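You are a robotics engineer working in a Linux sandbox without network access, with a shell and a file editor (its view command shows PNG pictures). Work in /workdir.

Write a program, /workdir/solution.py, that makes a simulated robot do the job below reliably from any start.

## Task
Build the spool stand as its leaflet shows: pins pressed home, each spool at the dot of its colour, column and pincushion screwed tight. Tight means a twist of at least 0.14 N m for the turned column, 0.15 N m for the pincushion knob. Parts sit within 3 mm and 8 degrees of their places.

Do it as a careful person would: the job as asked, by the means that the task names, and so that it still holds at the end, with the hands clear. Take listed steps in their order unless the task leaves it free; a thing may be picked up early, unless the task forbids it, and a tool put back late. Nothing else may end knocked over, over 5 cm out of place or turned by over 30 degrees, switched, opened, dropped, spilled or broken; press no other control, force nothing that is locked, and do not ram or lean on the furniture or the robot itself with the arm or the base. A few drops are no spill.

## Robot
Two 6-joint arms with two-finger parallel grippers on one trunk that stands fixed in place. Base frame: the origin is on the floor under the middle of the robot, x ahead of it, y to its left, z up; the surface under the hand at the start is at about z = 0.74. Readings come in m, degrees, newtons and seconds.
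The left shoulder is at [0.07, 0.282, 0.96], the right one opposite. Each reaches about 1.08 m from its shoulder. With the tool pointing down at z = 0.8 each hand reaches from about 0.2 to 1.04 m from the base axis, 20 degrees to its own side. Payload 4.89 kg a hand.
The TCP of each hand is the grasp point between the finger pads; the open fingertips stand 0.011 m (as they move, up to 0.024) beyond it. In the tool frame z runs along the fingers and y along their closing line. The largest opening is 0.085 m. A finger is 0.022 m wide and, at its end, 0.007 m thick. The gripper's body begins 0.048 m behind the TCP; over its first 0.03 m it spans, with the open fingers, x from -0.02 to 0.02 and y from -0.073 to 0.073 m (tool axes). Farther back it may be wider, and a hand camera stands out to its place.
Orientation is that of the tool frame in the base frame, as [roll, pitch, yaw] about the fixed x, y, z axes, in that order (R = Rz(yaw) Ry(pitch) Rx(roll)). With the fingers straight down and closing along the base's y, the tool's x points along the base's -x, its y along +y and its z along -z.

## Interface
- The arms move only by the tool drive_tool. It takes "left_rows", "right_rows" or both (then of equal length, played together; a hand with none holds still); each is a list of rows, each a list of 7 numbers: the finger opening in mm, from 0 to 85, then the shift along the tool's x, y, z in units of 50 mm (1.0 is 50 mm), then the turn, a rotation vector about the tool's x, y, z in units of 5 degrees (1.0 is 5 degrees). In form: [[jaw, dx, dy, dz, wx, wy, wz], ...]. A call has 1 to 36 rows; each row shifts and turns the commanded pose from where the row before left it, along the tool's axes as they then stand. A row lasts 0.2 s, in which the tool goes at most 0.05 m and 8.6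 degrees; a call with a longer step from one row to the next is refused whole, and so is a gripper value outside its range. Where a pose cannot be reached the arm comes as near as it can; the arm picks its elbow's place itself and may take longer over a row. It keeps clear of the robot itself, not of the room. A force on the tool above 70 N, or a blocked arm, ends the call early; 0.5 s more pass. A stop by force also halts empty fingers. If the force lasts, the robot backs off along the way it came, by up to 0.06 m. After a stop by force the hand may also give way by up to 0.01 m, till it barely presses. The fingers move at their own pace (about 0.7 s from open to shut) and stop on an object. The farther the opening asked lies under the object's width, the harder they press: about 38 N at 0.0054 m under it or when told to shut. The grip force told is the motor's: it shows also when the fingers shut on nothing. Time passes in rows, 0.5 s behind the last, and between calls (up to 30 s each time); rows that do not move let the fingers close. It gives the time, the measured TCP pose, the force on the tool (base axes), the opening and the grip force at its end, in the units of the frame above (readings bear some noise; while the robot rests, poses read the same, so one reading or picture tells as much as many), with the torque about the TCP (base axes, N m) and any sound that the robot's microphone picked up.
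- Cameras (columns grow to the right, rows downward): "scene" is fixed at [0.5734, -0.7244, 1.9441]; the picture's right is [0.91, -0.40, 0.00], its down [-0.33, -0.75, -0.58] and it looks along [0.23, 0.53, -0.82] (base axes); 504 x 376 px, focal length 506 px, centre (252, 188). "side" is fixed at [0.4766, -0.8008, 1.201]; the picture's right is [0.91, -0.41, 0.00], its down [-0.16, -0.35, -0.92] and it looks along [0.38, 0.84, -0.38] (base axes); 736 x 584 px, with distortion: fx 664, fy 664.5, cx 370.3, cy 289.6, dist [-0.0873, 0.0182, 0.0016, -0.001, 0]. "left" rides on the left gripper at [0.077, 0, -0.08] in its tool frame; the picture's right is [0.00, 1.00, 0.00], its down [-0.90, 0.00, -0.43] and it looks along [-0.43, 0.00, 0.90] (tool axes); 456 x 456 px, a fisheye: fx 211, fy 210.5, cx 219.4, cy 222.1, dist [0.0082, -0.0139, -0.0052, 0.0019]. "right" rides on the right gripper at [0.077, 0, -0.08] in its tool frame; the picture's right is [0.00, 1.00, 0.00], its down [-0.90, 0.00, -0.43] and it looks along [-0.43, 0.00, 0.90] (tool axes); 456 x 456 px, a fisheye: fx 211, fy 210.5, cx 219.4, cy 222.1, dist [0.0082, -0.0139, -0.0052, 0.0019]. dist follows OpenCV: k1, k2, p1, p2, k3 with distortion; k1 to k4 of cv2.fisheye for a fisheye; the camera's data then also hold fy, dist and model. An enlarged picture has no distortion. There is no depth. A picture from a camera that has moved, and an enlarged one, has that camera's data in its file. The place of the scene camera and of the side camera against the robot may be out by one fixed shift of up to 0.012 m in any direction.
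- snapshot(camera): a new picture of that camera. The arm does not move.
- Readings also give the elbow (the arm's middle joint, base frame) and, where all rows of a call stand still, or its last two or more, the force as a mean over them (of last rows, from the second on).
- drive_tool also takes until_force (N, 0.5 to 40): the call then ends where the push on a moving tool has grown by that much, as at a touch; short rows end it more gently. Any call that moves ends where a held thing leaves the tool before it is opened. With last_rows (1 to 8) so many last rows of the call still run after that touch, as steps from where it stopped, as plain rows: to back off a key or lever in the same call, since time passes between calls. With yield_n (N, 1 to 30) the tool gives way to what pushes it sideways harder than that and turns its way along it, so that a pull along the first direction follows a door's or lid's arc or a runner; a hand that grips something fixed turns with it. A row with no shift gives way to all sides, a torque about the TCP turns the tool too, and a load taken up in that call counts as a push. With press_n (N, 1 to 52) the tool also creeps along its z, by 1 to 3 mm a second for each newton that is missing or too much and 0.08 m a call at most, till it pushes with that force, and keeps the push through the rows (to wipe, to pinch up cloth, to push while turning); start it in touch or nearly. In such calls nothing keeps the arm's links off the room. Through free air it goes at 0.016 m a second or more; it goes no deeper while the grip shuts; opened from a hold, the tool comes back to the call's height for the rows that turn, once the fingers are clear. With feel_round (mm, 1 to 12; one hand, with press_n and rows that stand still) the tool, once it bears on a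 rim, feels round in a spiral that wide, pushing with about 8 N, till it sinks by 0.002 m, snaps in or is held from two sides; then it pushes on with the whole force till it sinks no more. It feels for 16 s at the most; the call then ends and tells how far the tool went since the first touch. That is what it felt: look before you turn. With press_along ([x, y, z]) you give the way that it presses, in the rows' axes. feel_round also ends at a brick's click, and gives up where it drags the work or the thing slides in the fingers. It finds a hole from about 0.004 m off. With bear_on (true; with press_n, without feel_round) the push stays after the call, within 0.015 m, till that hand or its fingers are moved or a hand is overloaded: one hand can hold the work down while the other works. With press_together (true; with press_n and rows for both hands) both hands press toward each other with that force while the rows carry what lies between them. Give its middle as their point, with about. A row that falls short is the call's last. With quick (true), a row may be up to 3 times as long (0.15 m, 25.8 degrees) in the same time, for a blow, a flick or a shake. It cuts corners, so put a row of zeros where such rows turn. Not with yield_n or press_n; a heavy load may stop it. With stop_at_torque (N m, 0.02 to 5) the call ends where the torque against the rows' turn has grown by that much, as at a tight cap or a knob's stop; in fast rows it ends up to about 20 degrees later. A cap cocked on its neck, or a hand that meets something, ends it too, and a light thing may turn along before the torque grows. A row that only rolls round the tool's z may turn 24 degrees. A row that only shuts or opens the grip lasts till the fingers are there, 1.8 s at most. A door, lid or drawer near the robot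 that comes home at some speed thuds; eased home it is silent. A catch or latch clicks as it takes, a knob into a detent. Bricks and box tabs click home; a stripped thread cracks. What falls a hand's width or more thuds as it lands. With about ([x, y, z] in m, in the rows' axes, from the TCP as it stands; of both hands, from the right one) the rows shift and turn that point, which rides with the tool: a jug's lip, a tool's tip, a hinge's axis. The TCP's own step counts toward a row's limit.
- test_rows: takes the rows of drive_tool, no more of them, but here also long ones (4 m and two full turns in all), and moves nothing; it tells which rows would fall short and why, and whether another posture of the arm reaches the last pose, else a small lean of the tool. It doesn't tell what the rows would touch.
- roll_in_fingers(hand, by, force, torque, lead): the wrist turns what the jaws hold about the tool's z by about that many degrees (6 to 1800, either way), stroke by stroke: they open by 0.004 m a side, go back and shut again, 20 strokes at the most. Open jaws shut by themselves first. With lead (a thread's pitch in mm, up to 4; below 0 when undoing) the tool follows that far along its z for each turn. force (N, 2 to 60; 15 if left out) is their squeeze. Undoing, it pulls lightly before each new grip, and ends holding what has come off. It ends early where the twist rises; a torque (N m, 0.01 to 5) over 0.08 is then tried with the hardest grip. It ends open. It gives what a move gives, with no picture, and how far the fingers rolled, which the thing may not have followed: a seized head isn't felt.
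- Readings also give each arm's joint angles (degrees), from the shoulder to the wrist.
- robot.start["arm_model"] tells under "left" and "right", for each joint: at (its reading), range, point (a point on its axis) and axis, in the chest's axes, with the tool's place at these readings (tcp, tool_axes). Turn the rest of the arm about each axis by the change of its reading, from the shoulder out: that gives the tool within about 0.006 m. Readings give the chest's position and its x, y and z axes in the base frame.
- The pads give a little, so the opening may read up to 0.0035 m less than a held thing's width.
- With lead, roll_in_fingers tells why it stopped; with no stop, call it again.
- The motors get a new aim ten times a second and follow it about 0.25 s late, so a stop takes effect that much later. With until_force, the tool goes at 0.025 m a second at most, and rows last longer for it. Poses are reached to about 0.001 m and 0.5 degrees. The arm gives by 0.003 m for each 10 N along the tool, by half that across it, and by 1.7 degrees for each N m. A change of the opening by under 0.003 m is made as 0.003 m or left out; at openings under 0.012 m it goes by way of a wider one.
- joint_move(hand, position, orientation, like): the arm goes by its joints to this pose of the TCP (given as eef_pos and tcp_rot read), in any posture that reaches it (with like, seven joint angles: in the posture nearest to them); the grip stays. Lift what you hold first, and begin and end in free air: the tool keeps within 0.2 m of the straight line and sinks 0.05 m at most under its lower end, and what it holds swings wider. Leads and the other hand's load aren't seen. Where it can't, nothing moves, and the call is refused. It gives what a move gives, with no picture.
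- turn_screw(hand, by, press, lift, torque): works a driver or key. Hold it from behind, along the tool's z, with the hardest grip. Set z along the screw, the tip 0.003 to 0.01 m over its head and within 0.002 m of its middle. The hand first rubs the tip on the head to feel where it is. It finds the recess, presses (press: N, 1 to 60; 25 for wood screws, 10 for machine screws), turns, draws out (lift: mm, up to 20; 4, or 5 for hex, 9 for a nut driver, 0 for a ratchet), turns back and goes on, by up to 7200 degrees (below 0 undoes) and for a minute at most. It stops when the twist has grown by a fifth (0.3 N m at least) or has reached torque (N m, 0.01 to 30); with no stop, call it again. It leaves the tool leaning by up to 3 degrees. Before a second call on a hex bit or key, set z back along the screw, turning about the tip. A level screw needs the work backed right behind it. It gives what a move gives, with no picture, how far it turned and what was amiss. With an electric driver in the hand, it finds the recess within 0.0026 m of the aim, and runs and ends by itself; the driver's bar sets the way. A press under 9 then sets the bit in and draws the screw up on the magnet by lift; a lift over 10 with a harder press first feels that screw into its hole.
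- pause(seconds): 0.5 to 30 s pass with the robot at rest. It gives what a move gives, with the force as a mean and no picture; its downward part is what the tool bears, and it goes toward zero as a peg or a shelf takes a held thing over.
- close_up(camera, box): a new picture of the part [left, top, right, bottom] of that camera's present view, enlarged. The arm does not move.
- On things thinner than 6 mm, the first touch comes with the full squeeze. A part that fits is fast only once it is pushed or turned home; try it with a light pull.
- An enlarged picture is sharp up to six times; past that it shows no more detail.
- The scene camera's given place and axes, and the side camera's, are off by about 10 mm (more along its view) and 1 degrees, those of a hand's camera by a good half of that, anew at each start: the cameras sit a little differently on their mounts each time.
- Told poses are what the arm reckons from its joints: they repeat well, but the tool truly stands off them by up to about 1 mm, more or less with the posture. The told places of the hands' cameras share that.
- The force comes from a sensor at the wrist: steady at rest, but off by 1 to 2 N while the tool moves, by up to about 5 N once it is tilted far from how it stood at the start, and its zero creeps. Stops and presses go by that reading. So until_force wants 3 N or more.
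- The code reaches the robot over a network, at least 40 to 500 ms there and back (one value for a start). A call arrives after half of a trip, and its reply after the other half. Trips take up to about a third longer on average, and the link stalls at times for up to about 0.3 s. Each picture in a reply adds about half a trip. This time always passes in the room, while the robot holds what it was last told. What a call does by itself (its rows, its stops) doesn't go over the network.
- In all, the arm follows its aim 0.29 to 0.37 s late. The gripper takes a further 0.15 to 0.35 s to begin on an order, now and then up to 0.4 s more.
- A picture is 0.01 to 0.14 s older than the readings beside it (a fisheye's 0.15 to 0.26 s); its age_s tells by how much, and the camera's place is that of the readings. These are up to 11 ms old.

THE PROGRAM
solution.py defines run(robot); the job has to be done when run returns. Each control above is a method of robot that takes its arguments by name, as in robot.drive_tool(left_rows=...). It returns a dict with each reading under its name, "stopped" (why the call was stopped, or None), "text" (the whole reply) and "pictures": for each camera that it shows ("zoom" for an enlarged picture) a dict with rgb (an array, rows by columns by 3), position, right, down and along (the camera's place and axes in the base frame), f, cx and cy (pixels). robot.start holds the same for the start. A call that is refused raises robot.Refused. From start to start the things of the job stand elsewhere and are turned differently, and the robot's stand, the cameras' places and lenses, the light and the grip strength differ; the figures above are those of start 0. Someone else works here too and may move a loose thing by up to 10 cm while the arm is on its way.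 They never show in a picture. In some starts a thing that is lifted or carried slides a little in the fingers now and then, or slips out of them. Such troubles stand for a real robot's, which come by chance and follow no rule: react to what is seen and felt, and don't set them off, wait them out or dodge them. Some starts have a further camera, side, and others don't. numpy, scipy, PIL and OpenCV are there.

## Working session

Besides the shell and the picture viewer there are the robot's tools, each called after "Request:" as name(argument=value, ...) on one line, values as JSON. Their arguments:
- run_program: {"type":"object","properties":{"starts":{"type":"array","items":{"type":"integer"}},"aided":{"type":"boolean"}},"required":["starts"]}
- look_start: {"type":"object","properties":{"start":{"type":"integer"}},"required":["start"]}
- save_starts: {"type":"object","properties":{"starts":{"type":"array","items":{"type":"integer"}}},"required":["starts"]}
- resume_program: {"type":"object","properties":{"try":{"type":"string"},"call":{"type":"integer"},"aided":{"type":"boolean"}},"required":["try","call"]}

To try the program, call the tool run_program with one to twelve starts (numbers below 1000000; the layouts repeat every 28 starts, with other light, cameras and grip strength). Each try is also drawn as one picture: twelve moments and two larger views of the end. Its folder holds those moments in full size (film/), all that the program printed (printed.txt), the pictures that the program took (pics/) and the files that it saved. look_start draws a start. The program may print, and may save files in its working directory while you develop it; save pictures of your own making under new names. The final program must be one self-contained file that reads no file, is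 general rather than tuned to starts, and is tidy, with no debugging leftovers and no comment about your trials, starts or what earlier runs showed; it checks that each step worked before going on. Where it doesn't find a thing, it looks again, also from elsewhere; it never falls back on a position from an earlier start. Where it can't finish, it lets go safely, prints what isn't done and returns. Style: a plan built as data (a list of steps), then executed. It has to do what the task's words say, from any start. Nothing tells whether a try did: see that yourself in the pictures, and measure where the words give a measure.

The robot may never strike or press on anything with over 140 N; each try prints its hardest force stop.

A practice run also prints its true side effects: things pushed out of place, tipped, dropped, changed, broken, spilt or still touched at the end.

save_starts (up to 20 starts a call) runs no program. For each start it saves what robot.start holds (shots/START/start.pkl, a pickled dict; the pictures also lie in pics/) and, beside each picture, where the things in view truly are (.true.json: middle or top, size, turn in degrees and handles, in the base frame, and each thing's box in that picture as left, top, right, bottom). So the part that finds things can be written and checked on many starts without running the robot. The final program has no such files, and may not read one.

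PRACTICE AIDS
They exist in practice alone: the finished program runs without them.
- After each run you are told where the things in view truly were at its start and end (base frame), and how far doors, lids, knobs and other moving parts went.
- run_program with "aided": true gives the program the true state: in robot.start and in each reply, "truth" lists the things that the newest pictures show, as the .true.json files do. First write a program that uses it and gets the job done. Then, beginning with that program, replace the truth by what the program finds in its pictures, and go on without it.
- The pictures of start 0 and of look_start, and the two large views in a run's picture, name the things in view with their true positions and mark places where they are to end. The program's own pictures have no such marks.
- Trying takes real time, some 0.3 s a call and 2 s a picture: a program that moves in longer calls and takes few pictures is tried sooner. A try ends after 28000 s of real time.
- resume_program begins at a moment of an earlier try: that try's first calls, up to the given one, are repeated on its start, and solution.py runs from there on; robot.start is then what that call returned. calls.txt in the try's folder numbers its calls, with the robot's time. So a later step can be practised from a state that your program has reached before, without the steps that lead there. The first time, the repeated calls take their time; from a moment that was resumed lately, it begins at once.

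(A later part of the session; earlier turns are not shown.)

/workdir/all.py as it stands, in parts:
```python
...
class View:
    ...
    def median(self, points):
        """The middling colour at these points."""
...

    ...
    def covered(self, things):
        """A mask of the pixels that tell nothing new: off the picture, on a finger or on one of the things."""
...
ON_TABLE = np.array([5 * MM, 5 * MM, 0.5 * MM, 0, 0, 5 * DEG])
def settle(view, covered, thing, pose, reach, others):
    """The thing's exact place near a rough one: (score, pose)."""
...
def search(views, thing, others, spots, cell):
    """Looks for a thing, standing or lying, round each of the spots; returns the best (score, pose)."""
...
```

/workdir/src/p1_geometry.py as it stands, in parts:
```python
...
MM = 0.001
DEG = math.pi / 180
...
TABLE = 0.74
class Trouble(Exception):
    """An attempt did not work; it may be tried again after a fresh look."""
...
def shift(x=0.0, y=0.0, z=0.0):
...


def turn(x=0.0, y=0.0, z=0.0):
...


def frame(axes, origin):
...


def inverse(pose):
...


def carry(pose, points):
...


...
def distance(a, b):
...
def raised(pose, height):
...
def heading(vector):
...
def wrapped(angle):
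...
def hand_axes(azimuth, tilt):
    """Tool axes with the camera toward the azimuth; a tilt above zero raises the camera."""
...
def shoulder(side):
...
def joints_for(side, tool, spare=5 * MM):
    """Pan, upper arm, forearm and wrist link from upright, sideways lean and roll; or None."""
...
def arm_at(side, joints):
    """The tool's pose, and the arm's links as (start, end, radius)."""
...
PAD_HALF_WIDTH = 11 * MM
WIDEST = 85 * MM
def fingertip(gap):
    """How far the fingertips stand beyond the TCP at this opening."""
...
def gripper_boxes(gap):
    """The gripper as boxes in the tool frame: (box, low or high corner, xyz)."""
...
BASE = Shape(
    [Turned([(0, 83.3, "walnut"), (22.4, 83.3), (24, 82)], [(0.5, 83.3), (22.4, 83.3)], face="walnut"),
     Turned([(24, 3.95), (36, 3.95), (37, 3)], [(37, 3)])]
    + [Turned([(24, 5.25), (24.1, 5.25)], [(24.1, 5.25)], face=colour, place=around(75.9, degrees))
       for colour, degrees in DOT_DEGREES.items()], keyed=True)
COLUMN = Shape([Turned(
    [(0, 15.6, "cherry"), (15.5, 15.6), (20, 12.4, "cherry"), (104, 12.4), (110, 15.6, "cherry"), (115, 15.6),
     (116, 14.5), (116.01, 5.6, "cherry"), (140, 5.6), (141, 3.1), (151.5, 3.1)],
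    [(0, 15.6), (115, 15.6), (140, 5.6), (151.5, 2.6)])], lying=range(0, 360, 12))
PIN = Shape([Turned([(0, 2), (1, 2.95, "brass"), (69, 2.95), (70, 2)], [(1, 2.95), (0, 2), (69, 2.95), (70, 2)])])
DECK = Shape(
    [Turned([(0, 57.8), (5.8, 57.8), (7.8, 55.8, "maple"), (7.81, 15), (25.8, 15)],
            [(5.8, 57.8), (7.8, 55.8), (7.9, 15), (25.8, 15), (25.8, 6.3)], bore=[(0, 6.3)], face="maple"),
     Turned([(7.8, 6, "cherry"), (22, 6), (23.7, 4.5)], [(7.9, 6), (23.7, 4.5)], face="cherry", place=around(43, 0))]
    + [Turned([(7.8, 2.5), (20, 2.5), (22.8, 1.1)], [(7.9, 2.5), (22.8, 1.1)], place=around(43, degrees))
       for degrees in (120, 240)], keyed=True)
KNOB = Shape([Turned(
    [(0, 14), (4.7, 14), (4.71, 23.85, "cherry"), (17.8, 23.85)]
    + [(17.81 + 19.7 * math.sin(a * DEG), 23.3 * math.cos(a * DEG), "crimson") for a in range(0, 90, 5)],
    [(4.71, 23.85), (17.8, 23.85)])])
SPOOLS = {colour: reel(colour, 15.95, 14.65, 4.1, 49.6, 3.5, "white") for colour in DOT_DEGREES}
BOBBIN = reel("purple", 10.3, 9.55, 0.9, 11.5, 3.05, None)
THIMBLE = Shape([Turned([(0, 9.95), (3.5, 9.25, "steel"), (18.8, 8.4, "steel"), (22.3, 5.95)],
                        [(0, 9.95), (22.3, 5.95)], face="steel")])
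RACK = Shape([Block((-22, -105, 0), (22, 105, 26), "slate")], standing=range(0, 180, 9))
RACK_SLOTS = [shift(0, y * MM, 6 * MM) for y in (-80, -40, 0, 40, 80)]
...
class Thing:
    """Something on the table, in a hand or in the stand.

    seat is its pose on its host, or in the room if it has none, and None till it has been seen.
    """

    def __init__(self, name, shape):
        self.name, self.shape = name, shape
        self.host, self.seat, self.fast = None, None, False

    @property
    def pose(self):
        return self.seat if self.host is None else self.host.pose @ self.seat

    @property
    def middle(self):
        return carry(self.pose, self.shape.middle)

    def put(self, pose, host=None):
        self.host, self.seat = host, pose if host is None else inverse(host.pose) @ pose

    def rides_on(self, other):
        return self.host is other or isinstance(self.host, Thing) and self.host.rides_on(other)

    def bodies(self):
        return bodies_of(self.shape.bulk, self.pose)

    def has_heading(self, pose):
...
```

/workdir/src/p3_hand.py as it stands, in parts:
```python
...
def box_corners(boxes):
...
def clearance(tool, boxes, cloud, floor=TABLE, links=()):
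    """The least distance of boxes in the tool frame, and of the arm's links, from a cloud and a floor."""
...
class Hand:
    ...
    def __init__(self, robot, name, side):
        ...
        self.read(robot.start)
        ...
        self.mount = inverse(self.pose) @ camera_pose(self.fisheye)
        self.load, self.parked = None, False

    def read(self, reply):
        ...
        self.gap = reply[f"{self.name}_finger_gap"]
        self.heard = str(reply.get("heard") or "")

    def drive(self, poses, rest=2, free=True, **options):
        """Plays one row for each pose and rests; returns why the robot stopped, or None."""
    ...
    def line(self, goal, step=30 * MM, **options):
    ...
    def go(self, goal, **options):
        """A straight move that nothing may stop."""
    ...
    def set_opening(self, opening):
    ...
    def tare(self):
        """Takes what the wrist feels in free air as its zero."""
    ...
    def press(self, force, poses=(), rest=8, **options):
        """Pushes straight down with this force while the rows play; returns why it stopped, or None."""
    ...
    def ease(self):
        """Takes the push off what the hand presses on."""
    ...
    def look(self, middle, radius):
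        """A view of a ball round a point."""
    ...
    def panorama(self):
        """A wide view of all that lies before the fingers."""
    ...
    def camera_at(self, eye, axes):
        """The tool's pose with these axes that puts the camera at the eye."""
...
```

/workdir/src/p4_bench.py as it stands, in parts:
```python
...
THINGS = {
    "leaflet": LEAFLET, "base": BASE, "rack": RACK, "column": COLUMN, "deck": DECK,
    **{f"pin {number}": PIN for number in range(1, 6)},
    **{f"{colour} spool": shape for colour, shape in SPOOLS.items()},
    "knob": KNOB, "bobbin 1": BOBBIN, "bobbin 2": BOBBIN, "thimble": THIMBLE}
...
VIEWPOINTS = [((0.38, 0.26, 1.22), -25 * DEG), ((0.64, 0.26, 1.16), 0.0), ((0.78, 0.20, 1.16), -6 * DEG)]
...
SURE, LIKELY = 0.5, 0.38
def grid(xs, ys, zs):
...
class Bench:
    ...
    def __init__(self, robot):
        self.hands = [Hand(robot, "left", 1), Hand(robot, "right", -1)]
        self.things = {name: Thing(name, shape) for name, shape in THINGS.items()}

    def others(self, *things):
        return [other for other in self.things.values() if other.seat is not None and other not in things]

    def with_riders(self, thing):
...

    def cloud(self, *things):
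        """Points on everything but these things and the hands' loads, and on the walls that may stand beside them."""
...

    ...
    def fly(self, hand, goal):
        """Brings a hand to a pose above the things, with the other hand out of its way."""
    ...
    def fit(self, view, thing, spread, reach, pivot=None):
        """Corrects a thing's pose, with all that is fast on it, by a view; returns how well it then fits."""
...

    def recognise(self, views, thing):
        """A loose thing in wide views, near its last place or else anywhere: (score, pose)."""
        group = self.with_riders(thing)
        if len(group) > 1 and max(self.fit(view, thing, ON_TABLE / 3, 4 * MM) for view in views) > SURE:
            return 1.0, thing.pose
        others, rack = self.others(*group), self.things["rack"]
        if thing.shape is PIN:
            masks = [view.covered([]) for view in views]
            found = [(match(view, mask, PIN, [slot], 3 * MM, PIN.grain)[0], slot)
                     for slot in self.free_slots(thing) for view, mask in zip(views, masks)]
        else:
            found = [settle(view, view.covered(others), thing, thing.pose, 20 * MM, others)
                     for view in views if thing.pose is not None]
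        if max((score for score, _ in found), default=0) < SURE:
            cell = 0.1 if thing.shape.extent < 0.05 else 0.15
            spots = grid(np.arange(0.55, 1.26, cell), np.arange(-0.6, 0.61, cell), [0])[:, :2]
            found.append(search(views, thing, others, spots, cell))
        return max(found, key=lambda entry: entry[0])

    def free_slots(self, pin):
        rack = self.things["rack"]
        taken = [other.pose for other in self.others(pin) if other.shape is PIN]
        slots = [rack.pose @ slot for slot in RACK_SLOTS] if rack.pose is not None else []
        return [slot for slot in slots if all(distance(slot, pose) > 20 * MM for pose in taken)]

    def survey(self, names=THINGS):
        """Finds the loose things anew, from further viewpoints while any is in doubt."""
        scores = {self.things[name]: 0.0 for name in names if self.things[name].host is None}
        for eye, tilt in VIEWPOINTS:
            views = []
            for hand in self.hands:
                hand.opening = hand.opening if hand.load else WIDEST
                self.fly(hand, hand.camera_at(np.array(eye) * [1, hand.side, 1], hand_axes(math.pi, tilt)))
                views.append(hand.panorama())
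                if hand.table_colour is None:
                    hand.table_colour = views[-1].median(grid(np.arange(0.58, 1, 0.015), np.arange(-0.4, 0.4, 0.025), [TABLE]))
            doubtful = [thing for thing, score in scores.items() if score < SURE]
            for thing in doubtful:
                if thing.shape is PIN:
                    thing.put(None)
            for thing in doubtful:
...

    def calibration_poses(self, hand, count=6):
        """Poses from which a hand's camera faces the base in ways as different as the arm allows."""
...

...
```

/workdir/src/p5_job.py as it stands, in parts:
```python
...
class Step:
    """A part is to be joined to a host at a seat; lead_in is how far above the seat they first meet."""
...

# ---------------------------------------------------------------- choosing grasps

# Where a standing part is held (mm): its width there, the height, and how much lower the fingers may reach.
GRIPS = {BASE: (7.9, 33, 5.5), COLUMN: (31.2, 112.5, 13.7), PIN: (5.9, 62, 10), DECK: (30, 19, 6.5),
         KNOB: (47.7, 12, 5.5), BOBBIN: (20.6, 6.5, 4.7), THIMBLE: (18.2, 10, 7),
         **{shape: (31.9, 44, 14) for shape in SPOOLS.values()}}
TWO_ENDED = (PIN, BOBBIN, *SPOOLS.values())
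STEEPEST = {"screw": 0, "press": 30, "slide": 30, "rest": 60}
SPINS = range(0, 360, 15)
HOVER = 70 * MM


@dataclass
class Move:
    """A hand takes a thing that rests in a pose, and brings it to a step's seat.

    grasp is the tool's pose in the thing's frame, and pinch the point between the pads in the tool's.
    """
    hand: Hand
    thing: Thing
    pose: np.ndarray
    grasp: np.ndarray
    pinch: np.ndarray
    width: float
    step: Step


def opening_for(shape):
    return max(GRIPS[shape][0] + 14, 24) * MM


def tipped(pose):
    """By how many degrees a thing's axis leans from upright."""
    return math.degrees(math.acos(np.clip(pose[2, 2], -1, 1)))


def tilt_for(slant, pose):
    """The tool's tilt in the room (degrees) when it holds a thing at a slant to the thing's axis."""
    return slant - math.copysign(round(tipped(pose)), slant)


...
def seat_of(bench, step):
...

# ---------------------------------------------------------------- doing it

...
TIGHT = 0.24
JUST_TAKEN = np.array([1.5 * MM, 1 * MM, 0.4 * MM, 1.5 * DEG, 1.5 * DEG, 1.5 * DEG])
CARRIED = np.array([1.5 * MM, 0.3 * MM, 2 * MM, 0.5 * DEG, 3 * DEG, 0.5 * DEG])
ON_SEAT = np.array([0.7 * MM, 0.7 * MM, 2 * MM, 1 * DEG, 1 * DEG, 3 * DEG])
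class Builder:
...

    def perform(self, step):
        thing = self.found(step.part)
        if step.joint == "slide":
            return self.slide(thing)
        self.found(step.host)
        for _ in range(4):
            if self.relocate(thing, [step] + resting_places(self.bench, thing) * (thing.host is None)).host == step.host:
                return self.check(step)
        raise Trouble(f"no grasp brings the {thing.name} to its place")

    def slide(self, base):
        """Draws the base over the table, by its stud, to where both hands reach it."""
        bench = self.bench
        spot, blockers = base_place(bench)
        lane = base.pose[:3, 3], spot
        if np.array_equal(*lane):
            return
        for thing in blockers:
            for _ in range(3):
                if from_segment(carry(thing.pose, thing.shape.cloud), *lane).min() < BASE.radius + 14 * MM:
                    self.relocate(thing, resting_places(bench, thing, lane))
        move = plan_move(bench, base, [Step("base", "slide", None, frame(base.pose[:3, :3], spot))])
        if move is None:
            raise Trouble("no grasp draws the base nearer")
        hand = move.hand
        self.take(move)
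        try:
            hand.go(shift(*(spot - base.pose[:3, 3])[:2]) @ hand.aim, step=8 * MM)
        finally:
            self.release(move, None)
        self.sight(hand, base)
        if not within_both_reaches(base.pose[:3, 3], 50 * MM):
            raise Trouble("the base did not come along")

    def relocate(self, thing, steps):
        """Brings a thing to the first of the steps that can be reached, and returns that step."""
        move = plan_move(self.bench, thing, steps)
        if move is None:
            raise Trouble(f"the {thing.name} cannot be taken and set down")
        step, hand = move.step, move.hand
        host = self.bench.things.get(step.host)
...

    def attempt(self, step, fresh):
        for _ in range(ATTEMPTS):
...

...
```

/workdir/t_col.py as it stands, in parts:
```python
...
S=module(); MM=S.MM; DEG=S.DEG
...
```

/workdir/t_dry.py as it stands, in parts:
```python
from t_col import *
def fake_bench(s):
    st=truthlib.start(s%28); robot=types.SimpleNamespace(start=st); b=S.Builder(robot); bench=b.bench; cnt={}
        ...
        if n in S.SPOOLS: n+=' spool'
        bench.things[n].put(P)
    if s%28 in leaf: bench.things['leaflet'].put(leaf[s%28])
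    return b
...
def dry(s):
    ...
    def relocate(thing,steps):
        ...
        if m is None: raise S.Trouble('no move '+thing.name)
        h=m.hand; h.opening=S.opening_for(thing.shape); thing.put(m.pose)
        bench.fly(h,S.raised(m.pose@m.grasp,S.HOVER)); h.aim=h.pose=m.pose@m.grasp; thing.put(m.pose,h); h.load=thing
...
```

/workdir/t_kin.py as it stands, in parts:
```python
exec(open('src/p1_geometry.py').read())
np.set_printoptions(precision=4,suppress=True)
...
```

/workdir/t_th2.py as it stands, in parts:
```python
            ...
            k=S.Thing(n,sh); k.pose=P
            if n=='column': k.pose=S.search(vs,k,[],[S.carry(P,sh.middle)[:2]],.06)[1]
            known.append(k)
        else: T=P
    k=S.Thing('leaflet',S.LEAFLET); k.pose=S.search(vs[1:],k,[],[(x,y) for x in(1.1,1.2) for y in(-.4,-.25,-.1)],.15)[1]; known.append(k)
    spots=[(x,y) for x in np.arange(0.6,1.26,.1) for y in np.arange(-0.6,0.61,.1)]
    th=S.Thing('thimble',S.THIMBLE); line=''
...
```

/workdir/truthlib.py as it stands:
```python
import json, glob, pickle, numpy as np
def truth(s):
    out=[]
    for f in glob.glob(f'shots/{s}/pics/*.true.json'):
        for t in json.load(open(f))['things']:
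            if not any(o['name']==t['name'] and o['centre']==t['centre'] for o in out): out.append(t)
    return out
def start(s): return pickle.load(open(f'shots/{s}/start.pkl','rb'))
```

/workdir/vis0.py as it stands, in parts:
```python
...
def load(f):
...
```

View /workdir/tmp/a.png

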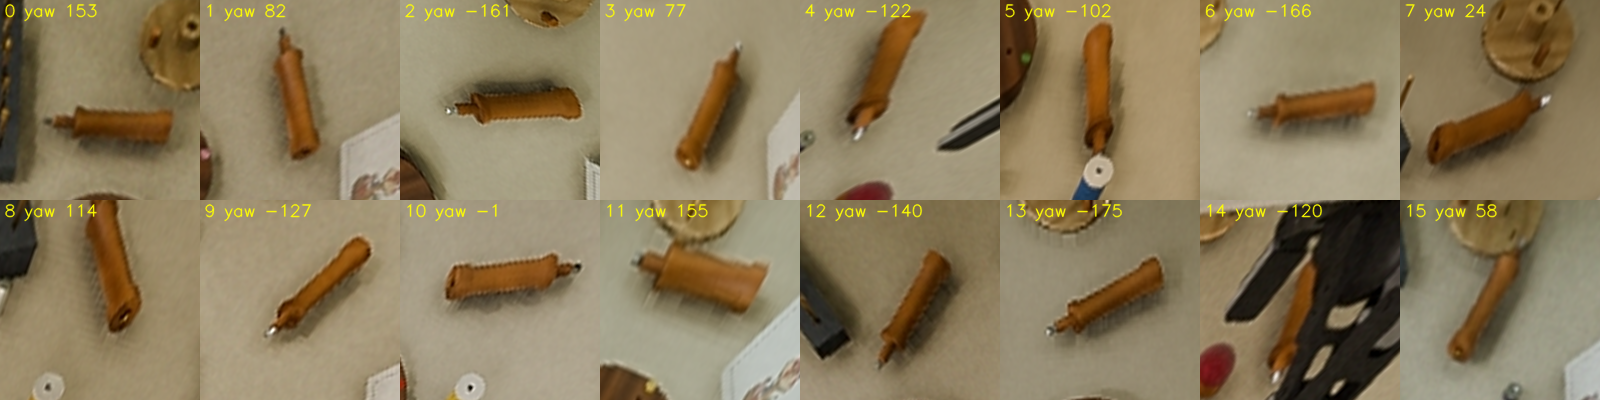

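```bash
cd /workdir; python - <<'E'
p=open('src/p5_job.py').read()
a=p.index('# ---------------------------------------------------------------- choosing grasps'); b=p.index('# ---------------------------------------------------------------- doing it')
p=p[:a]+'''# ---------------------------------------------------------------- choosing grasps

# Where a standing part is held (mm): its width there, the height, and how much lower the fingers may reach.
GRIPS = {BASE: (7.9, 33, 5.5), COLUMN: (31.2, 112.5, 13.7), PIN: (5.9, 62, 10), DECK: (30, 19, 6.5),
         KNOB: (47.7, 12, 5.5), BOBBIN: (20.6, 6.5, 4.7), THIMBLE: (18.2, 10, 7),
         **{shape: (31.9, 44, 14) for shape in SPOOLS.values()}}
TWO_ENDED = (PIN, BOBBIN, *SPOOLS.values())
# The most that the tool may tilt (degrees) for each kind of joint.
STEEPEST = {"slide": 30, "screw": 0, "press": 30, "rest": 30, "stand": 60}
HOVER = 70 * MM


@dataclass
class Grasp:
    """A way to hold a thing.

    tool is the tool's pose in the thing's frame, and slant its angle (degrees) to the thing's axis;
    pinch is the point between the pads in the tool's frame.
    """
    tool: np.ndarray
    slant: float
    pinch: np.ndarray
    width: float
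    opening: float


@dataclass
class Move:
    """A hand takes a thing that rests in a pose, and brings it to a step's seat."""
    hand: Hand
    thing: Thing
    pose: np.ndarray
    grasp: Grasp
    step: Step


def opening_for(shape):
    return max(GRIPS[shape][0] + 14, 24) * MM


def tipped(pose):
    """By how many degrees a thing's axis leans from upright."""
    return round(math.degrees(math.acos(np.clip(pose[2, 2], -1, 1))))


def tilt_for(slant, pose):
    """The tool's tilt in the room (degrees) when it holds a thing at a slant to the thing's axis."""
    return slant - math.copysign(tipped(pose), slant)


def spins_for(slant, pose):
    """Groups of like turns (degrees) about a thing's axis from which the tool can come at it."""
    if abs(pose[2, 2]) > 0.9:
        return [range(0, 360, 15)]
    return [[(0 if slant > 0 else 180) + roll] for roll in (0, -12, 12, -24, 24)]


def grasps(shape, pose):
    """The ways to hold a thing that rests in this pose, each with the spins that the thing itself allows."""
    (width, height, depth), opening = np.array(GRIPS[shape]) * MM, opening_for(shape)
    if tipped(pose) > 25:
        body, height = shape.solids[0], shape.middle[2]
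        width = 2 * np.interp(height + np.linspace(-1, 1, 23) * PAD_HALF_WIDTH, body.z, body.r).max()
        depth = min(carry(pose, shape.middle)[2] - carry(pose, shape.cloud)[:, 2].min(), height, 16 * MM) - 1.5 * MM
        opening = max(width + 11 * MM, 20 * MM)
    for slant in (slant for slant in range(-180, 181, 15) if abs(tilt_for(slant, pose)) <= 60):
        axes = hand_axes(0, slant * DEG)
        for spins in spins_for(slant, pose):
            x, y, z = (pose @ turn(z=spins[0] * DEG) @ axes)[2, :3]
            across = -7.5 * MM * x
            bite = (PAD_HALF_WIDTH * abs(x) + across * x + (opening / 2 + 7 * MM) * abs(y) - depth) / z
            pinch = np.array([across, 0, fingertip(width) - bite])
            tool = shift(z=height) @ axes @ shift(*-pinch)
            if bite > min(3 * MM, 0.9 * depth):
                yield Grasp(tool, slant, pinch, width, opening), [spin for spin in spins if clearance(
                    turn(z=spin * DEG) @ tool, gripper_boxes(opening), shape.cloud, -1.0) > 2.5 * MM]


def awkwardness(hand, tool, boxes, cloud, floor, rise):
    """How ill a pose and the way straight up from it suit a hand; infinite where they don't."""
    lowest = carry(tool, box_corners(boxes))[:, 2].reshape(-1, 8).min(axis=1) - floor
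    postures = [joints_for(hand.side, raised(tool, height)) for height in (0, rise / 5, rise / 2, rise)]
    if lowest.min() < 1 * MM or lowest[8:].min() < 8 * MM or any(joints is None for joints in postures):
        return math.inf
    room = 14 * MM
    for joints in postures:
        pose, links = arm_at(hand.side, joints)
        room = min(room, clearance(pose, boxes, cloud, 0.0, links))
        if room < 4 * MM:
            return math.inf
    stretch = max(0.0, 35 * DEG - (postures[-1][2] - postures[-1][1])) / (15 * DEG)
    tilt = math.acos(min(1.0, -tool[2, 2])) + 2 * abs(tool[2, 1]) * (floor < TABLE + 2 * MM)
    return (14 * MM - room) / (2.5 * MM) + abs(postures[0][5]) / (120 * DEG) + stretch + tilt / (20 * DEG)


def plan_move(bench, thing, steps):
    """The best way to take a thing and bring it to the first of the steps that can be reached, or None."""
    shape, cloud = thing.shape, bench.cloud(*bench.with_riders(thing))

    def costs(hand, pose, grasp, opening, spins, rise):
        floor = carry(pose, shape.cloud)[:, 2].min()
        above, boxes = cloud[cloud[:, 2] > floor + 1 * MM], gripper_boxes(opening)
        found = {spin: awkwardness(hand, pose @ turn(z=spin * DEG) @ grasp.tool, boxes, above, floor, rise)
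                 for spin in spins}
        return {spin: cost for spin, cost in found.items() if cost < math.inf}

    if isinstance(thing.host, Hand):
        takes = [(thing.host, thing.pose, replace(thing.host.grasp, tool=inverse(thing.seat)), {0: 0.0})]
    else:
        flipped = thing.pose @ shift(z=shape.height) @ turn(x=math.pi)
        takes = [(hand, pose, grasp, costs(hand, pose, grasp, grasp.opening, spins, HOVER))
                 for pose in [thing.pose] + [flipped] * (shape in TWO_ENDED and tipped(thing.pose) > 25)
                 for grasp, spins in grasps(shape, pose) for hand in bench.hands]
    for step in steps:
        target, moves = bench.seat_of(step), []
        keyed = shape.keyed and step.joint != "stand"
        for hand, pose, grasp, taking in takes:
            if taking and abs(tilt_for(grasp.slant, target)) <= STEEPEST[step.joint]:
                spins = taking if keyed else itertools.chain(*spins_for(grasp.slant, target))
                for last, cost in costs(hand, target, grasp, opening_for(shape), spins, step.lead_in + HOVER).items():
                    first = last if keyed else min(taking, key=taking.get)
                    moves.append((taking[first] + cost + hand.parked, Move(
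                        hand, thing, pose, replace(grasp, tool=turn(z=first * DEG) @ grasp.tool),
                        replace(step, seat=step.seat @ turn(z=(last - first) * DEG)))))
        if moves:
            return min(moves, key=lambda entry: entry[0])[1]
    return None


def from_segment(points, start, end):
    """How far points lie from a straight way, as seen from above."""
    offsets, way = points[:, :2] - start[:2], (end - start)[:2]
    return np.linalg.norm(offsets - np.clip(offsets @ way / (way @ way + 1e-9), 0, 1)[:, None] * way, axis=1)


def beyond_reach(point):
    """How far a point lies outside the part of the table where both hands work at ease."""
    return max(0.0, *(np.linalg.norm((point - shoulder(side))[:2]) - 0.8 for side in (1, -1)))


def resting_places(bench, thing, lane=None):
    """Steps that set a thing down in the open near the robot: standing, or else lying with its top end forward."""
    if thing.shape is PIN:
        return [Step(thing.name, "stand", "rack", slot, 20 * MM) for slot in bench.free_slots(thing)]
    taken, steps = cKDTree(bench.cloud(thing)[:, :2]), []
    for lying in (False, True)[:1 + (tipped(thing.pose) > 25)]:
        options = []
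        for spot in grid(np.arange(0.61, 0.86, 0.03), np.arange(-0.39, 0.4, 0.03), [TABLE]):
            forward = heading(shoulder(math.copysign(1, spot[1])) - spot)
            pose = shift(*spot) @ turn(z=forward) @ thing.shape.rests[lying][0]
            points = carry(pose, thing.shape.cloud[::7])
            room = min(taken.query(points[:, :2])[0].min(), 70 * MM)
            if lane:
                room = min(room, from_segment(points, *lane).min() - BASE.radius)
            way = np.linalg.norm((spot - thing.middle)[:2])
            if room > 22 * MM and way > 30 * MM and points[:, 0].min() > 0.55:
                options.append((0.04 * way + 0.4 * beyond_reach(spot) - room, pose))
        chosen = []
        for _, pose in sorted(options, key=lambda option: option[0]):
            if len(chosen) < 10 and all(distance(pose, other) > 50 * MM for other in chosen):
                chosen.append(pose)
        steps += [Step(thing.name, "stand", None, pose) for pose in chosen]
    return steps


def base_place(bench):
    """Where the base is to stand for both hands to work on it, and the things that are in its way there."""
    base = bench.things["base"]
    start = base.pose[:3, 3]
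    clouds = {other: carry(other.pose, other.shape.cloud) for other in bench.others(*bench.with_riders(base))}
    options = [(25 * beyond_reach(start) - 0.6, start, [])]
    for spot in grid(np.arange(0.64, 0.82, 0.01), np.arange(-0.15, 0.16, 0.01), [TABLE]):
        blockers = [other for other, points in clouds.items() if from_segment(points, start, spot).min()
                    < min(BASE.radius + 14 * MM, from_segment(points, start, start).min() - 1 * MM)]
        if all(other.shape in GRIPS and other.host is None for other in blockers):
            options.append((25 * beyond_reach(spot) + 0.6 * len(blockers) + np.linalg.norm(spot - start), spot, blockers))
    return min(options, key=lambda option: option[0])[1:]


'''+p[b:]
a=p.index('    def perform(self, step):')
p=p[:a]+'''    def perform(self, step):
        thing = self.found(step.part)
        if step.joint == "slide":
            return self.slide(thing)
        self.found(step.host)
        for _ in range(4):
            detours = resting_places(self.bench, thing) if thing.loose else []
            if self.relocate(thing, [step] + detours).joint == step.joint:
                return self.check(step)
        raise Trouble(f"no grasp brings the {thing.name} to its place")

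    def slide(self, base):
        """Draws the base over the table, by its stud, to where both hands reach it."""
        bench = self.bench
        spot, blockers = base_place(bench)
        lane = base.pose[:3, 3], spot
        if np.array_equal(*lane):
            return
        for thing in blockers:
            self.relocate(thing, resting_places(bench, thing, lane))
        move = plan_move(bench, base, [Step("base", "slide", None, frame(base.pose[:3, :3], spot))])
        if move is None:
            raise Trouble("no grasp draws the base nearer")
        hand = move.hand
        self.take(move)
        try:
            hand.go(shift(*(spot - base.pose[:3, 3])[:2]) @ hand.aim, step=8 * MM)
        finally:
            self.release(move, shift(*base.pose[:2, 3], TABLE) @ turn(z=heading(base.pose[:, 0])), None)
        self.sight(hand, base)
        if np.linalg.norm(base.pose[:3, 3] - spot) > 10 * MM:
            raise Trouble("the base did not come along")

    def relocate(self, thing, steps):
        """Brings a thing to the first of the steps that can be reached, and returns that step."""
        move = plan_move(self.bench, thing, steps)
        if move is None:
            raise Trouble(f"the {thing.name} cannot be taken and set down")
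        step, begun = move.step, not thing.loose and not move.hand.load
        if not move.hand.load:
            self.take(move)
        if not begun:
            self.enter(move)
        try:
            {"press": self.press_home, "screw": self.screw}.get(step.joint, self.lower)(move)
        finally:
            pose = self.bench.seat_of(step) if step.joint == "stand" else thing.pose
            self.release(move, pose, self.bench.things.get(step.host))
        return step

    def sight(self, hand, thing):
        """Measures a loose thing that lies under a hand."""
        view = hand.look(thing.middle, 1.15 * thing.shape.extent + 15 * MM)
        score, pose = settle(view, view.covered([]), thing, thing.pose, 14 * MM, self.bench.others(thing))
        if score < LIKELY:
            thing.put(None)
            raise Trouble(f"the {thing.name} is not where it was")
        thing.put(pose, thing.host)

    def sight_load(self, hand, spread):
        """Measures how a thing sits in the fingers."""
        thing = hand.load
        view = hand.look(thing.middle, 1.1 * thing.shape.extent + 8 * MM)
        if self.bench.fit(view, thing, spread, 3 * MM, hand.pose @ shift(*hand.grasp.pinch)) <= SURE:
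            raise Trouble(f"the {thing.name} does not sit in the fingers as it should")

    def sight_host(self, hand, host):
        view = hand.look(host.middle, 1.15 * host.shape.extent + 10 * MM)
        if self.bench.fit(view, host, ON_TABLE / 2, 4 * MM) <= SURE:
            raise Trouble(f"the {host.name} is not where it was")

    def take(self, move):
        hand, thing, grasp = move.hand, move.thing, move.grasp
        thing.put(move.pose, thing.host)
        hand.opening = grasp.opening
        self.bench.fly(hand, raised(thing.pose @ grasp.tool, HOVER))
        if thing.loose:
            self.sight(hand, thing)
        goal = thing.pose @ grasp.tool
        if distance(raised(goal, HOVER), hand.aim) > 1.5 * MM:
            hand.go(raised(goal, HOVER - 10 * MM))
        hand.tare()
        if hand.line(goal, step=5 * MM, until_force=5) and distance(hand.pose, goal) > 2.5 * MM:
            hand.go(raised(hand.aim, 30 * MM))
            raise Trouble(f"the fingers touched something beside the {thing.name}")
        hand.set_opening(0.0)
        if not -4.5 * MM < hand.gap - grasp.width < 3.5 * MM:
            hand.set_opening(grasp.opening)
            raise Trouble(f"the fingers missed the {thing.name}")
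        hand.load, hand.grasp = thing, grasp
        thing.put(thing.pose, hand)
        if thing.shape is not BASE:
            self.sight_load(hand, JUST_TAKEN)

    def tool_for(self, move, height):
        """The tool's pose that holds the thing this high above its seat."""
        return raised(self.bench.seat_of(move.step) @ inverse(move.thing.seat), height)

    def left_to_go(self, move):
        return move.thing.pose[2, 3] - self.bench.seat_of(move.step)[2, 3]

    def enter(self, move):
        """Carries the thing over its seat and lowers it till it has entered."""
        hand, step = move.hand, move.step
        hand.go(raised(hand.aim, 30 * MM), step=15 * MM)
        self.bench.fly(hand, self.tool_for(move, step.lead_in + 45 * MM))
        entered = max(step.lead_in - 4.5 * MM, 4 * MM)
        for _ in range(3):
            self.sight_load(hand, CARRIED)
            if step.host:
                self.sight_host(hand, self.bench.things[step.host])
            hand.go(self.tool_for(move, step.lead_in + 8 * MM), step=15 * MM)
            hand.tare()
            hand.line(self.tool_for(move, -2 * MM), step=3 * MM, until_force=4)
            for options in ({}, {"feel_round": 3}) if step.host else ():
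                if self.left_to_go(move) > entered:
                    hand.press(8, **options)
            if self.left_to_go(move) <= entered:
                return
            hand.ease()
            hand.go(raised(hand.aim, 45 * MM), step=15 * MM)
        raise Trouble(f"the {move.thing.name} does not go in")

    def lower(self, move):
        for options in ({}, {}, {"feel_round": 2}, {}) if move.step.host else ({},):
            if self.left_to_go(move) > 1.5 * MM:
                move.hand.press(6, rest=6 + math.ceil(self.left_to_go(move) / (3 * MM)), **options)

    def press_home(self, move):
        hand = move.hand
        for force in (16, 20, 24):
            hand.press(force, rest=10)
            if "click" in hand.heard or self.left_to_go(move) < 0.5 * MM:
                return

    def screw(self, move):
        """Turns the thing clockwise, stroke by stroke and bearing down, till it is tight."""
        hand, thing = move.hand, move.thing
        snug, turned = False, 0.0
        hand.press(10)
        while turned < 12 * 2 * math.pi:
            room = hand.roll + 160 * DEG
            if room < 45 * DEG:
                self.regrip(move)
                continue
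            angles = np.arange(1, 3) * 2 * DEG if snug else np.arange(8 * DEG, min(room, 260 * DEG), 8 * DEG)
            axis = shift(*thing.pose[:3, 3])
            poses = [hand.aim] * 2 + [axis @ turn(z=-angle) @ inverse(axis) @ hand.aim for angle in angles]
            turned += angles[-1] if not snug else 30 * DEG
            if snug:
                hand.press(8, poses, rest=4)
                if hand.torque[2] > TIGHT:
                    return
                snug = hand.torque[2] > 0.05
            else:
                snug = bool(hand.press(10, poses, rest=0, stop_at_torque=0.08))
        raise Trouble(f"the {thing.name} does not get tight")

    def regrip(self, move):
        """Lets go of a thing on its thread, rolls the wrist back and takes hold again."""
        hand, thing, tool = move.hand, move.thing, move.grasp.tool
        hand.ease()
        pose = shift(*thing.pose[:3, 3]) @ turn(z=heading(hand.pose[:, 0]) - heading(tool[:, 0]))
        hand.set_opening(move.grasp.opening)
        hand.go(pose @ tool)
        back = 160 * DEG - hand.roll
        hand.drive([hand.aim @ turn(z=-angle) for angle in np.linspace(0, back, math.ceil(back / (22 * DEG)) + 1)[1:]])
        hand.tare()
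        hand.set_opening(0.0)
        thing.put(pose @ turn(z=back), hand)

    def release(self, move, pose, host):
        hand, thing = move.hand, move.thing
        hand.ease()
        thing.put(pose, host)
        hand.load = None
        hand.set_opening(opening_for(thing.shape))
        hand.go(raised(hand.aim, HOVER), step=15 * MM)

    def check(self, step):
        """Looks whether the part sits on its seat."""
        bench = self.bench
        thing, host, hand = bench.things[step.part], bench.things[step.host], next(h for h in bench.hands if not h.parked)
        self.sight_host(hand, host)
        seat = bench.seat_of(step)
        thing.put(seat, host)
        view = hand.look(thing.middle, 1.1 * thing.shape.extent + 10 * MM)
        if bench.fit(view, thing, ON_SEAT, 5 * MM) <= SURE:
            thing.put(None)
            raise Trouble(f"the {thing.name} is not on its seat")
        off = distance(thing.pose, seat)
        turned = abs(wrapped(heading(thing.pose[:, 0]) - heading(seat[:, 0]))) * thing.shape.keyed
        if off > 2.5 * MM or turned > 5 * DEG:
            raise Trouble(f"the {thing.name} sits {off / MM:.1f} mm and {turned / DEG:.0f} degrees off")
        if not thing.shape.keyed:
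            thing.put(seat, host)
        thing.fast = step.joint != "rest"

'''+p[p.index('    def attempt(self'):]
open('src/p5_job.py','w').write(p)

p=open('src/p1_geometry.py').read()
p=p.replace('''    def put(self, pose, host=None):''','''    @property
    def loose(self):
        return self.host is None or isinstance(self.host, Thing) and self.host.shape is RACK

    def put(self, pose, host=None):''')
p=p.replace('''        return self.seat if self.host is None else self.host.pose @ self.seat
''','''        if self.host is None:
            return self.seat
        return None if self.host.pose is None else self.host.pose @ self.seat
''')
open('src/p1_geometry.py','w').write(p)

p=open('src/p3_hand.py').read()
p=p.replace("self.load, self.parked = None, False","self.load, self.grasp, self.parked = None, None, False")
p=p.replace('''        self.heard = str(''','''        self.roll = reply[f"{self.name}_joint angles"][6] * DEG
        self.heard = str(''')
open('src/p3_hand.py','w').write(p)

p=open('src/p4_bench.py').read()
p=p.replace('''        self.things = {name: Thing(name, shape) for name, shape in THINGS.items()}
''','''        self.things = {name: Thing(name, shape) for name, shape in THINGS.items()}
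        for pin, slot in zip((thing for thing in self.things.values() if thing.shape is PIN), RACK_SLOTS):
            pin.host, pin.seat = self.things["rack"], slot
''')
p=p.replace("if other.seat is not None and other not in things","if other.pose is not None and other not in things")
p=p.replace('''    def cloud(self, *things):''','''    def seat_of(self, step):
        return step.seat if step.host is None else self.things[step.host].pose @ step.seat

    def cloud(self, *things):''')
a=p.index('    def recognise('); b=p.index('    def calibration_poses')
p=p[:a]+'''    def recognise(self, views, thing):
        """A loose thing in wide views, near its last place or else anywhere: (score, pose)."""
        group = self.with_riders(thing)
        if any(part.fast for part in group) and max(self.fit(view, thing, ON_TABLE / 3, 4 * MM) for view in views) > SURE:
            return 1.0, thing.pose
        others = self.others(*group)
        found = [settle(view, view.covered(others), thing, thing.pose, 20 * MM, others)
                 for view in views if thing.pose is not None]
        if max((score for score, _ in found), default=0) < SURE:
            cell = 0.1 if thing.shape.extent < 0.05 else 0.15
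            spots = grid(np.arange(0.55, 1.26, cell), np.arange(-0.6, 0.61, cell), [0])[:, :2]
            found.append(search(views, thing, others, spots, cell))
        return max(found, key=lambda entry: entry[0])

    def free_slots(self, pin):
        taken = [other.seat for other in self.others(pin) if other.host is self.things["rack"]]
        return [slot for slot in RACK_SLOTS if all(distance(slot, seat) > 20 * MM for seat in taken)]

    def survey(self, names=THINGS):
        """Finds the things on the table anew, from further viewpoints while any is in doubt."""
        scores = {self.things[name]: 0.0 for name in names if self.things[name].host is None}
        for eye, tilt in VIEWPOINTS:
            views = []
            for hand in self.hands:
                hand.opening = hand.opening if hand.load else WIDEST
                self.fly(hand, hand.camera_at(np.array(eye) * [1, hand.side, 1], hand_axes(math.pi, tilt)))
                views.append(hand.panorama())
                if hand.table_colour is None:
                    hand.table_colour = views[-1].median(grid(np.arange(0.58, 1, 0.015), np.arange(-0.4, 0.4, 0.025), [TABLE]))
            for thing in [thing for thing, score in scores.items() if score < SURE]:
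                score, pose = self.recognise(views, thing)
                if score > max(LIKELY, scores[thing]):
                    scores[thing] = score
                    thing.put(pose)
            if min(scores.values()) >= SURE:
                break
        for thing, score in scores.items():
            if score < LIKELY:
                thing.put(None)

'''+p[b:]
open('src/p4_bench.py','w').write(p)

p=open('t_dry.py').read()
p=p.replace("        bench.things[n].put(P)\n","""        if n=='column':
            if s%28 in col: P=col[s%28]
            else: c=S.carry(P,sh.middle); P=S.shift(c[0],c[1],.74)@S.turn(z=HEAD[s%28]*DEG)@sh.rests[1][0]
        if 'pin ' not in n: bench.things[n].put(P)
""")
p=p.replace("def fake_bench","col=pickle.load(open('tmp/col.pkl','rb')); HEAD=[178,101,185,66,-112,-92,188,26,105,-136,6,168,-120,-150,-108,62]\ndef fake_bench")
p=p.replace("m.grasp","m.grasp.tool").replace("h.opening=S.opening_for(thing.shape)","h.opening=m.grasp.opening")
open('t_dry.py','w').write(p)
E
python -c "
import truthlib; print(list(truthlib.start(0).keys()))"
export OMP_NUM_THREADS=1 OPENBLAS_NUM_THREADS=1; (python t_dry.py $(seq 0 13) > tmp/o1 2>&1 &  python t_dry.py $(seq 14 27) > tmp/o2 2>&1; wait); cat tmp/o1 tmp/o2
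```

```text
['stopped', 'text', 't', 'left_eef_pos', 'left_tcp_rot', 'left_ft_force', 'left_ft_torque', 'left_finger_gap', 'left_grip_force', 'left_joint angles', 'left_elbow', 'right_eef_pos', 'right_tcp_rot', 'right_ft_force', 'right_ft_torque', 'right_finger_gap', 'right_grip_force', 'right_joint angles', 'right_elbow', 'chest position', 'chest axes', 'pictures', 'arm_model']
0 24s knoR->(0.64,-0.12) slideL0(0.70,0.06) colL->(0.64,-0.24 lying) colL30/-60->(0.61,-0.24) colL pinL pinL pinL pinL-15/-15 pinL-15/-15 redR-15/-15 yelR greR bluR-30/-30 pinR-15/-15 decL-15/-15 knoL bobR TROUBLE no move bobbin 2
1 2s slideR0(0.73,-0.03) TROUBLE no move column
2 35s slideR0(0.74,0.00) colL-30/60->(0.61,-0.12) colL pinL pinL pinL pinL-15/-15 pinL-15/-15 redR-15/-15 yelR greR-15/-15 bluR-15/-15 pinR-15/-15 decL-15/-15 knoR-15/-15->(0.61,-0.12) knoR bobR bobR thiR15/15
3 31s yelR->(0.61,-0.18) slideR0(0.70,-0.06) colL24/0->(0.82,0.18 lying) colL-30/60->(0.76,0.18) colL pinL-15/-15 pinL pinL pinL pinL-15/-15 redR-15/-15 yelR-15/-15 greR-15/-15 bluR-15/-15 pinR-15/-15 decL knoL TROUBLE no move bobbin 1
4 29s colR45/-45->(0.61,0.12) colR pinL pinL pinL pinL-15/-15 pinL-15/-15 redR-15/-15 yelR-15/-15 greR-15/-15 bluR-15/-15 pinR-15/-15 decL-15/-15 knoR-15/-15->(0.61,0.15) knoR bobR bobR thiR-15/-15
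5 26s colR30/-60->(0.61,-0.12) colR pinL-15/-15 pinL pinL pinL pinL-15/-15 redL-15/-15 yelL-15/-15 greR bluR pinR-15/-15 decL-30/-30 knoR TROUBLE no move bobbin 1
6 29s yelR->(0.61,0.15) slideR15(0.74,0.00) colL-30/60->(0.61,-0.09) colL pinL-15/-15 pinL pinL pinL pinL redR-15/-15 yelR-15/-15 greR-15/-15 bluR pinR-15/-15 decL knoR bobR bobR thiR-15/-15
7 29s colL->(0.64,0.18 lying) colL-45/45->(0.61,0.15) colL pinL pinL pinL-15/-15 pinL-15/-15 pinL redR-15/-15 yelR greR-15/-15 bluR-15/-15 pinR-15/-15 decL-15/-15 knoR-15/-15->(0.61,0.15) knoR bobR bobR thiR15/15
Traceback (most recent call last):
  File "/workdir/t_dry.py", line 52, in <module>
    for s in [int(a) for a in sys.argv[1:]] or range(28): dry(s)
                                                          ~~~^^^
  File "/workdir/t_dry.py", line 48, in dry
    for step in S.PLAN: b.perform(step)
                        ~~~~~~~~~^^^^^^
  File "all.py", line 1268, in perform
    if self.relocate(thing, [step] + detours).joint == step.joint:
       ~~~~~~~~~~~~~^^^^^^^^^^^^^^^^^^^^^^^^^
  File "/workdir/t_dry.py", line 30, in relocate
    t0=math.degrees(math.acos(-h.pose[2,2]))*np.sign(h.pose[2,0]+1e-9)
                    ~~~~~~~~~^^^^^^^^^^^^^^
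ValueError: math domain error
14 24s slideR0(0.72,0.03) colL-45/45->(0.61,0.15) colL pinL-15/-15 pinL-15/-15 pinL pinL pinL redR-15/-15 yelR-15/-15 greR-15/-15 bluR-15/-15 pinR decL knoL TROUBLE no move bobbin 1
15 21s slideR0(0.70,0.06) colL12/0->(0.64,-0.21 lying) colL-30/60->(0.61,-0.15) colL pinL-15/-15 pinL-15/-15 pinL pinL pinL redR-15/-15 yelR-15/-15 greR-15/-15 bluL-30/-30 pinL-15/-15 decL-15/-15 knoL TROUBLE no move bobbin 1
Traceback (most recent call last):
  File "/workdir/t_dry.py", line 52, in <module>
    for s in [int(a) for a in sys.argv[1:]] or range(28): dry(s)
                                                          ~~~^^^
  File "/workdir/t_dry.py", line 48, in dry
    for step in S.PLAN: b.perform(step)
                        ~~~~~~~~~^^^^^^
  File "all.py", line 1268, in perform
    if self.relocate(thing, [step] + detours).joint == step.joint:
       ~~~~~~~~~~~~~^^^^^^^^^^^^^^^^^^^^^^^^^
  File "/workdir/t_dry.py", line 30, in relocate
    t0=math.degrees(math.acos(-h.pose[2,2]))*np.sign(h.pose[2,0]+1e-9)
                    ~~~~~~~~~^^^^^^^^^^^^^^
ValueError: math domain error
```

```bash
cd /workdir; python - <<'E'
p=open('src/p5_job.py').read()
p=p.replace('''            across = -7.5 * MM * x
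            bite = (PAD_HALF_WIDTH * abs(x) + across * x + (opening / 2 + 7 * MM) * abs(y) - depth) / z
            pinch = np.array([across, 0, fingertip(width) - bite])
''','''            across, below = -7.5 * MM * x, depth - (opening / 2 + 7 * MM) * abs(y)
            pinch = np.array([across, 0, fingertip(width) - (PAD_HALF_WIDTH * abs(x) + across * x - below) / z])
''').replace("if bite > min(3 * MM, 0.9 * depth):","if below > min(3 * MM, 0.9 * depth):")
open('src/p5_job.py','w').write(p)
E
sed -i 's/math.acos(-h.pose\[2,2\])/math.acos(min(1,-h.pose[2,2]))/' t_dry.py
export OMP_NUM_THREADS=1 OPENBLAS_NUM_THREADS=1; (python t_dry.py $(seq 0 13) > tmp/o1 2>&1 &  python t_dry.py $(seq 14 27) > tmp/o2 2>&1; wait); cat tmp/o1 tmp/o2 | sed 's/-15\/-15/~/g'
```

```text
0 30s knoR->(0.64,-0.12) slideL0(0.70,0.06) colL->(0.64,-0.24 lying) colL30/-60->(0.61,-0.24) colL pinL pinL pinL pinL~ pinL~ redR~ yelR greR bluR-30/-30 pinR~ decL~ knoL bobR bobR~ thiR~
1 31s slideR0(0.73,-0.03) colL-50/45->(0.64,0.12) colL pinL pinL~ pinL pinL pinL redR~ yelR~ greR~ bluR~ pinR decL knoR bobR~ bobR15/15 thiR~
2 31s slideR0(0.74,0.00) colL-30/60->(0.61,-0.12) colL pinL pinL pinL pinL~ pinL~ redR~ yelR greR~ bluR~ pinR~ decL~ knoR~->(0.61,-0.12) knoR bobR bobR~ thiR15/15
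3 37s yelR->(0.61,-0.18) slideR0(0.70,-0.06) colL-38/60->(0.70,0.09) colL pinL~ pinL pinL pinL pinL~ redR~ yelR~ greR~ bluR~ pinR~ decL knoL bobR-30/-30 bobR~ thiR~
4 40s colR45/-45->(0.61,0.12) colR pinL pinL pinL pinL~ pinL~ redR~ yelR~ greR~ bluR~ pinR~ decL~ knoR~->(0.61,0.15) knoR bobR15/15 bobR~ thiR~
5 25s colR30/-60->(0.61,-0.12) colR pinL~ pinL pinL pinL pinL~ redL~ yelL~ greR bluR pinR~ decL-30/-30 knoR bobR~ bobR thiR~
6 31s yelR->(0.61,0.15) slideR15(0.74,0.00) colL-30/60->(0.61,-0.09) colL pinL~ pinL pinL pinL pinL redR~ yelR~ greR~ bluR pinR~ decL knoR bobR15/15 bobR thiR~
7 35s colL->(0.64,0.18 lying) colL-45/45->(0.61,0.15) colL pinL pinL pinL~ pinL~ pinL redR~ yelR greR~ bluR~ pinR~ decL~ knoL-30/-30->(0.61,0.15) knoL bobL~ bobL~ thiR15/15
8 24s colL-30/60->(0.64,-0.12) colL pinL~ pinL pinL pinL pinL redR~ yelR~ greR~ bluR pinR~ decL knoR bobR~ bobR thiR~
9 30s slideR0(0.70,0.06) colL-45/45->(0.61,0.21) colL pinL pinL~ pinL~ pinL pinL redR~->(0.61,0.21) redR yelR~ greR~ bluR~ pinR~ decL knoL bobR~ bobR~ thiR
10 31s colL15/15->(0.64,0.15 lying) colL-45/45->(0.64,0.12) colL pinL pinL pinL~ pinL~ pinL redR yelR~ greR~ bluR~ pinR~ decL knoR-30/-30->(0.61,-0.15) knoR bobR-30/-30 bobR~ thiR-30/-30->(0.64,0.12) thiR
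11 26s yelR->(0.61,0.21) slideR15(0.74,0.00) colL-30/60->(0.61,-0.18) colL pinL pinL pinL~ pinL~ pinL redR~ yelR greR~ bluR~ pinR~ decL~ knoR bobR bobR~ thiR~
12 24s slideL0(0.65,0.12) colL-30/60->(0.67,-0.09) colL pinL pinL pinL pinL~ pinL~ redR~ yelR greR bluR~ pinR~ decL~ knoL bobR bobR~ thiR
13 36s knoR->(0.61,-0.24) slideR0(0.72,-0.02) colL-30/60->(0.61,0.06) colL pinL pinL pinL pinL~ pinL~ redR~ yelR~ greR bluR~ pinR~ decL knoL bobR bobR~ thiR
14 25s slideR0(0.72,0.03) colL-45/45->(0.61,0.15) colL pinL~ pinL~ pinL pinL pinL redR~ yelR~ greR~ bluR~ pinR decL knoL bobR-30/-30 bobR thiR~
15 32s slideR0(0.70,0.06) colL38/-60->(0.61,-0.15) colL pinL~ pinL~ pinL pinL pinL redR~ yelR~ greR~ bluL-30/-30 pinL~ decL~ knoL bobL~ bobR~->(0.64,-0.12) bobR thiR
16 36s slideL0(0.74,0.00) colL-30/60->(0.61,0.15) colL pinL~ pinL pinL pinL pinL~ redR~ yelR~ greR~ bluR~->(0.61,0.12) bluR pinR~ decL-45/-45->(0.61,0.18) decL knoR bobR~ bobR thiR~
17 48s slideR0(0.74,0.00) colL-30/-30->(0.64,-0.15 lying) colL-30/60->(0.61,-0.15) colL pinL pinL~ pinL~ pinL pinL redR~ yelR~ greR~ bluR~ pinR decL knoR bobR~ bobR~ thiR
18 29s colL-30/60->(0.61,-0.09) colL pinL pinL pinL~ pinL pinL redR yelR~ greR~ bluR-30/-30 pinR~ decL~ knoR bobR~ bobR~ thiR
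19 33s slideR0(0.64,0.13) colL30/-60->(0.61,-0.18) colL pinL~ pinL pinL pinL pinL~ redR~ yelR~ greR bluR pinR~ decL knoR~->(0.70,-0.06) knoR bobL~ bobR thiR~
20 24s slideL0(0.64,0.13) colL pinL pinL pinL pinL~ pinL~ redL~ yelL~ greL~ bluL~ pinR~ decL~ knoL bobL~ bobL~ thiR
21 45s yelR->(0.61,-0.12) slideL0(0.74,0.00) colL->(0.64,0.15 lying) colL-46/45->(0.61,0.12) colL pinL~ pinL pinL pinL pinL~ redL~ yelL~ greR~ bluR pinR~ decL knoL~->(0.61,-0.12) knoL bobR15/15 bobR thiR~
22 47s slideR0(0.74,0.00) colL32/30->(0.64,0.18 lying) colL-45/45->(0.61,0.15) colL pinL pinL pinL pinL~ pinL~ redR~ yelR greR bluR~ pinR~ decL knoL-30/-30->(0.61,0.12) knoL bobR~->(0.61,-0.15) bobR bobR~ thiR~
23 39s yelR->(0.61,0.15) slideR15(0.73,0.01) colL50/45->(0.64,0.24 lying) colL-45/45->(0.61,-0.12) colL pinL~ pinL pinL pinL pinL~ redR~ yelR~ greR bluR pinR-30/-30 decL-45/-45->(0.61,0.18) decL knoR bobR15/15 bobR thiR~
24 23s colL-45/45->(0.61,0.15) colL pinL pinL pinL pinL~ pinL redR~ yelR greR~ bluR~ pinR~ decL TROUBLE no free way for the arm
25 28s colL15/15->(0.64,0.15 lying) colL-45/45->(0.61,0.12) colL pinL pinL~ pinL~ pinL pinL redL-30/-30 yelL~ greR~ bluR~ pinR decL knoR bobR~ bobR~ thiR
26 34s slideR15(0.74,0.00) colR-30/60->(0.61,-0.18) colR pinR~ pinR~ pinR pinR pinR redR~ yelR~ greR~ bluR pinR decL knoR~->(0.61,-0.18) knoR bobR~ bobR thiR~
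27 30s slideR0(0.72,0.03) colL->(0.64,-0.18 lying) colL-30/60->(0.61,-0.15) colL pinL pinL pinL pinL~ pinL~ redR~ yelR greR bluR~ pinR~ decL-30/-30->(0.61,-0.15) decL knoR bobL-30/-30 bobR~ thiR~
```

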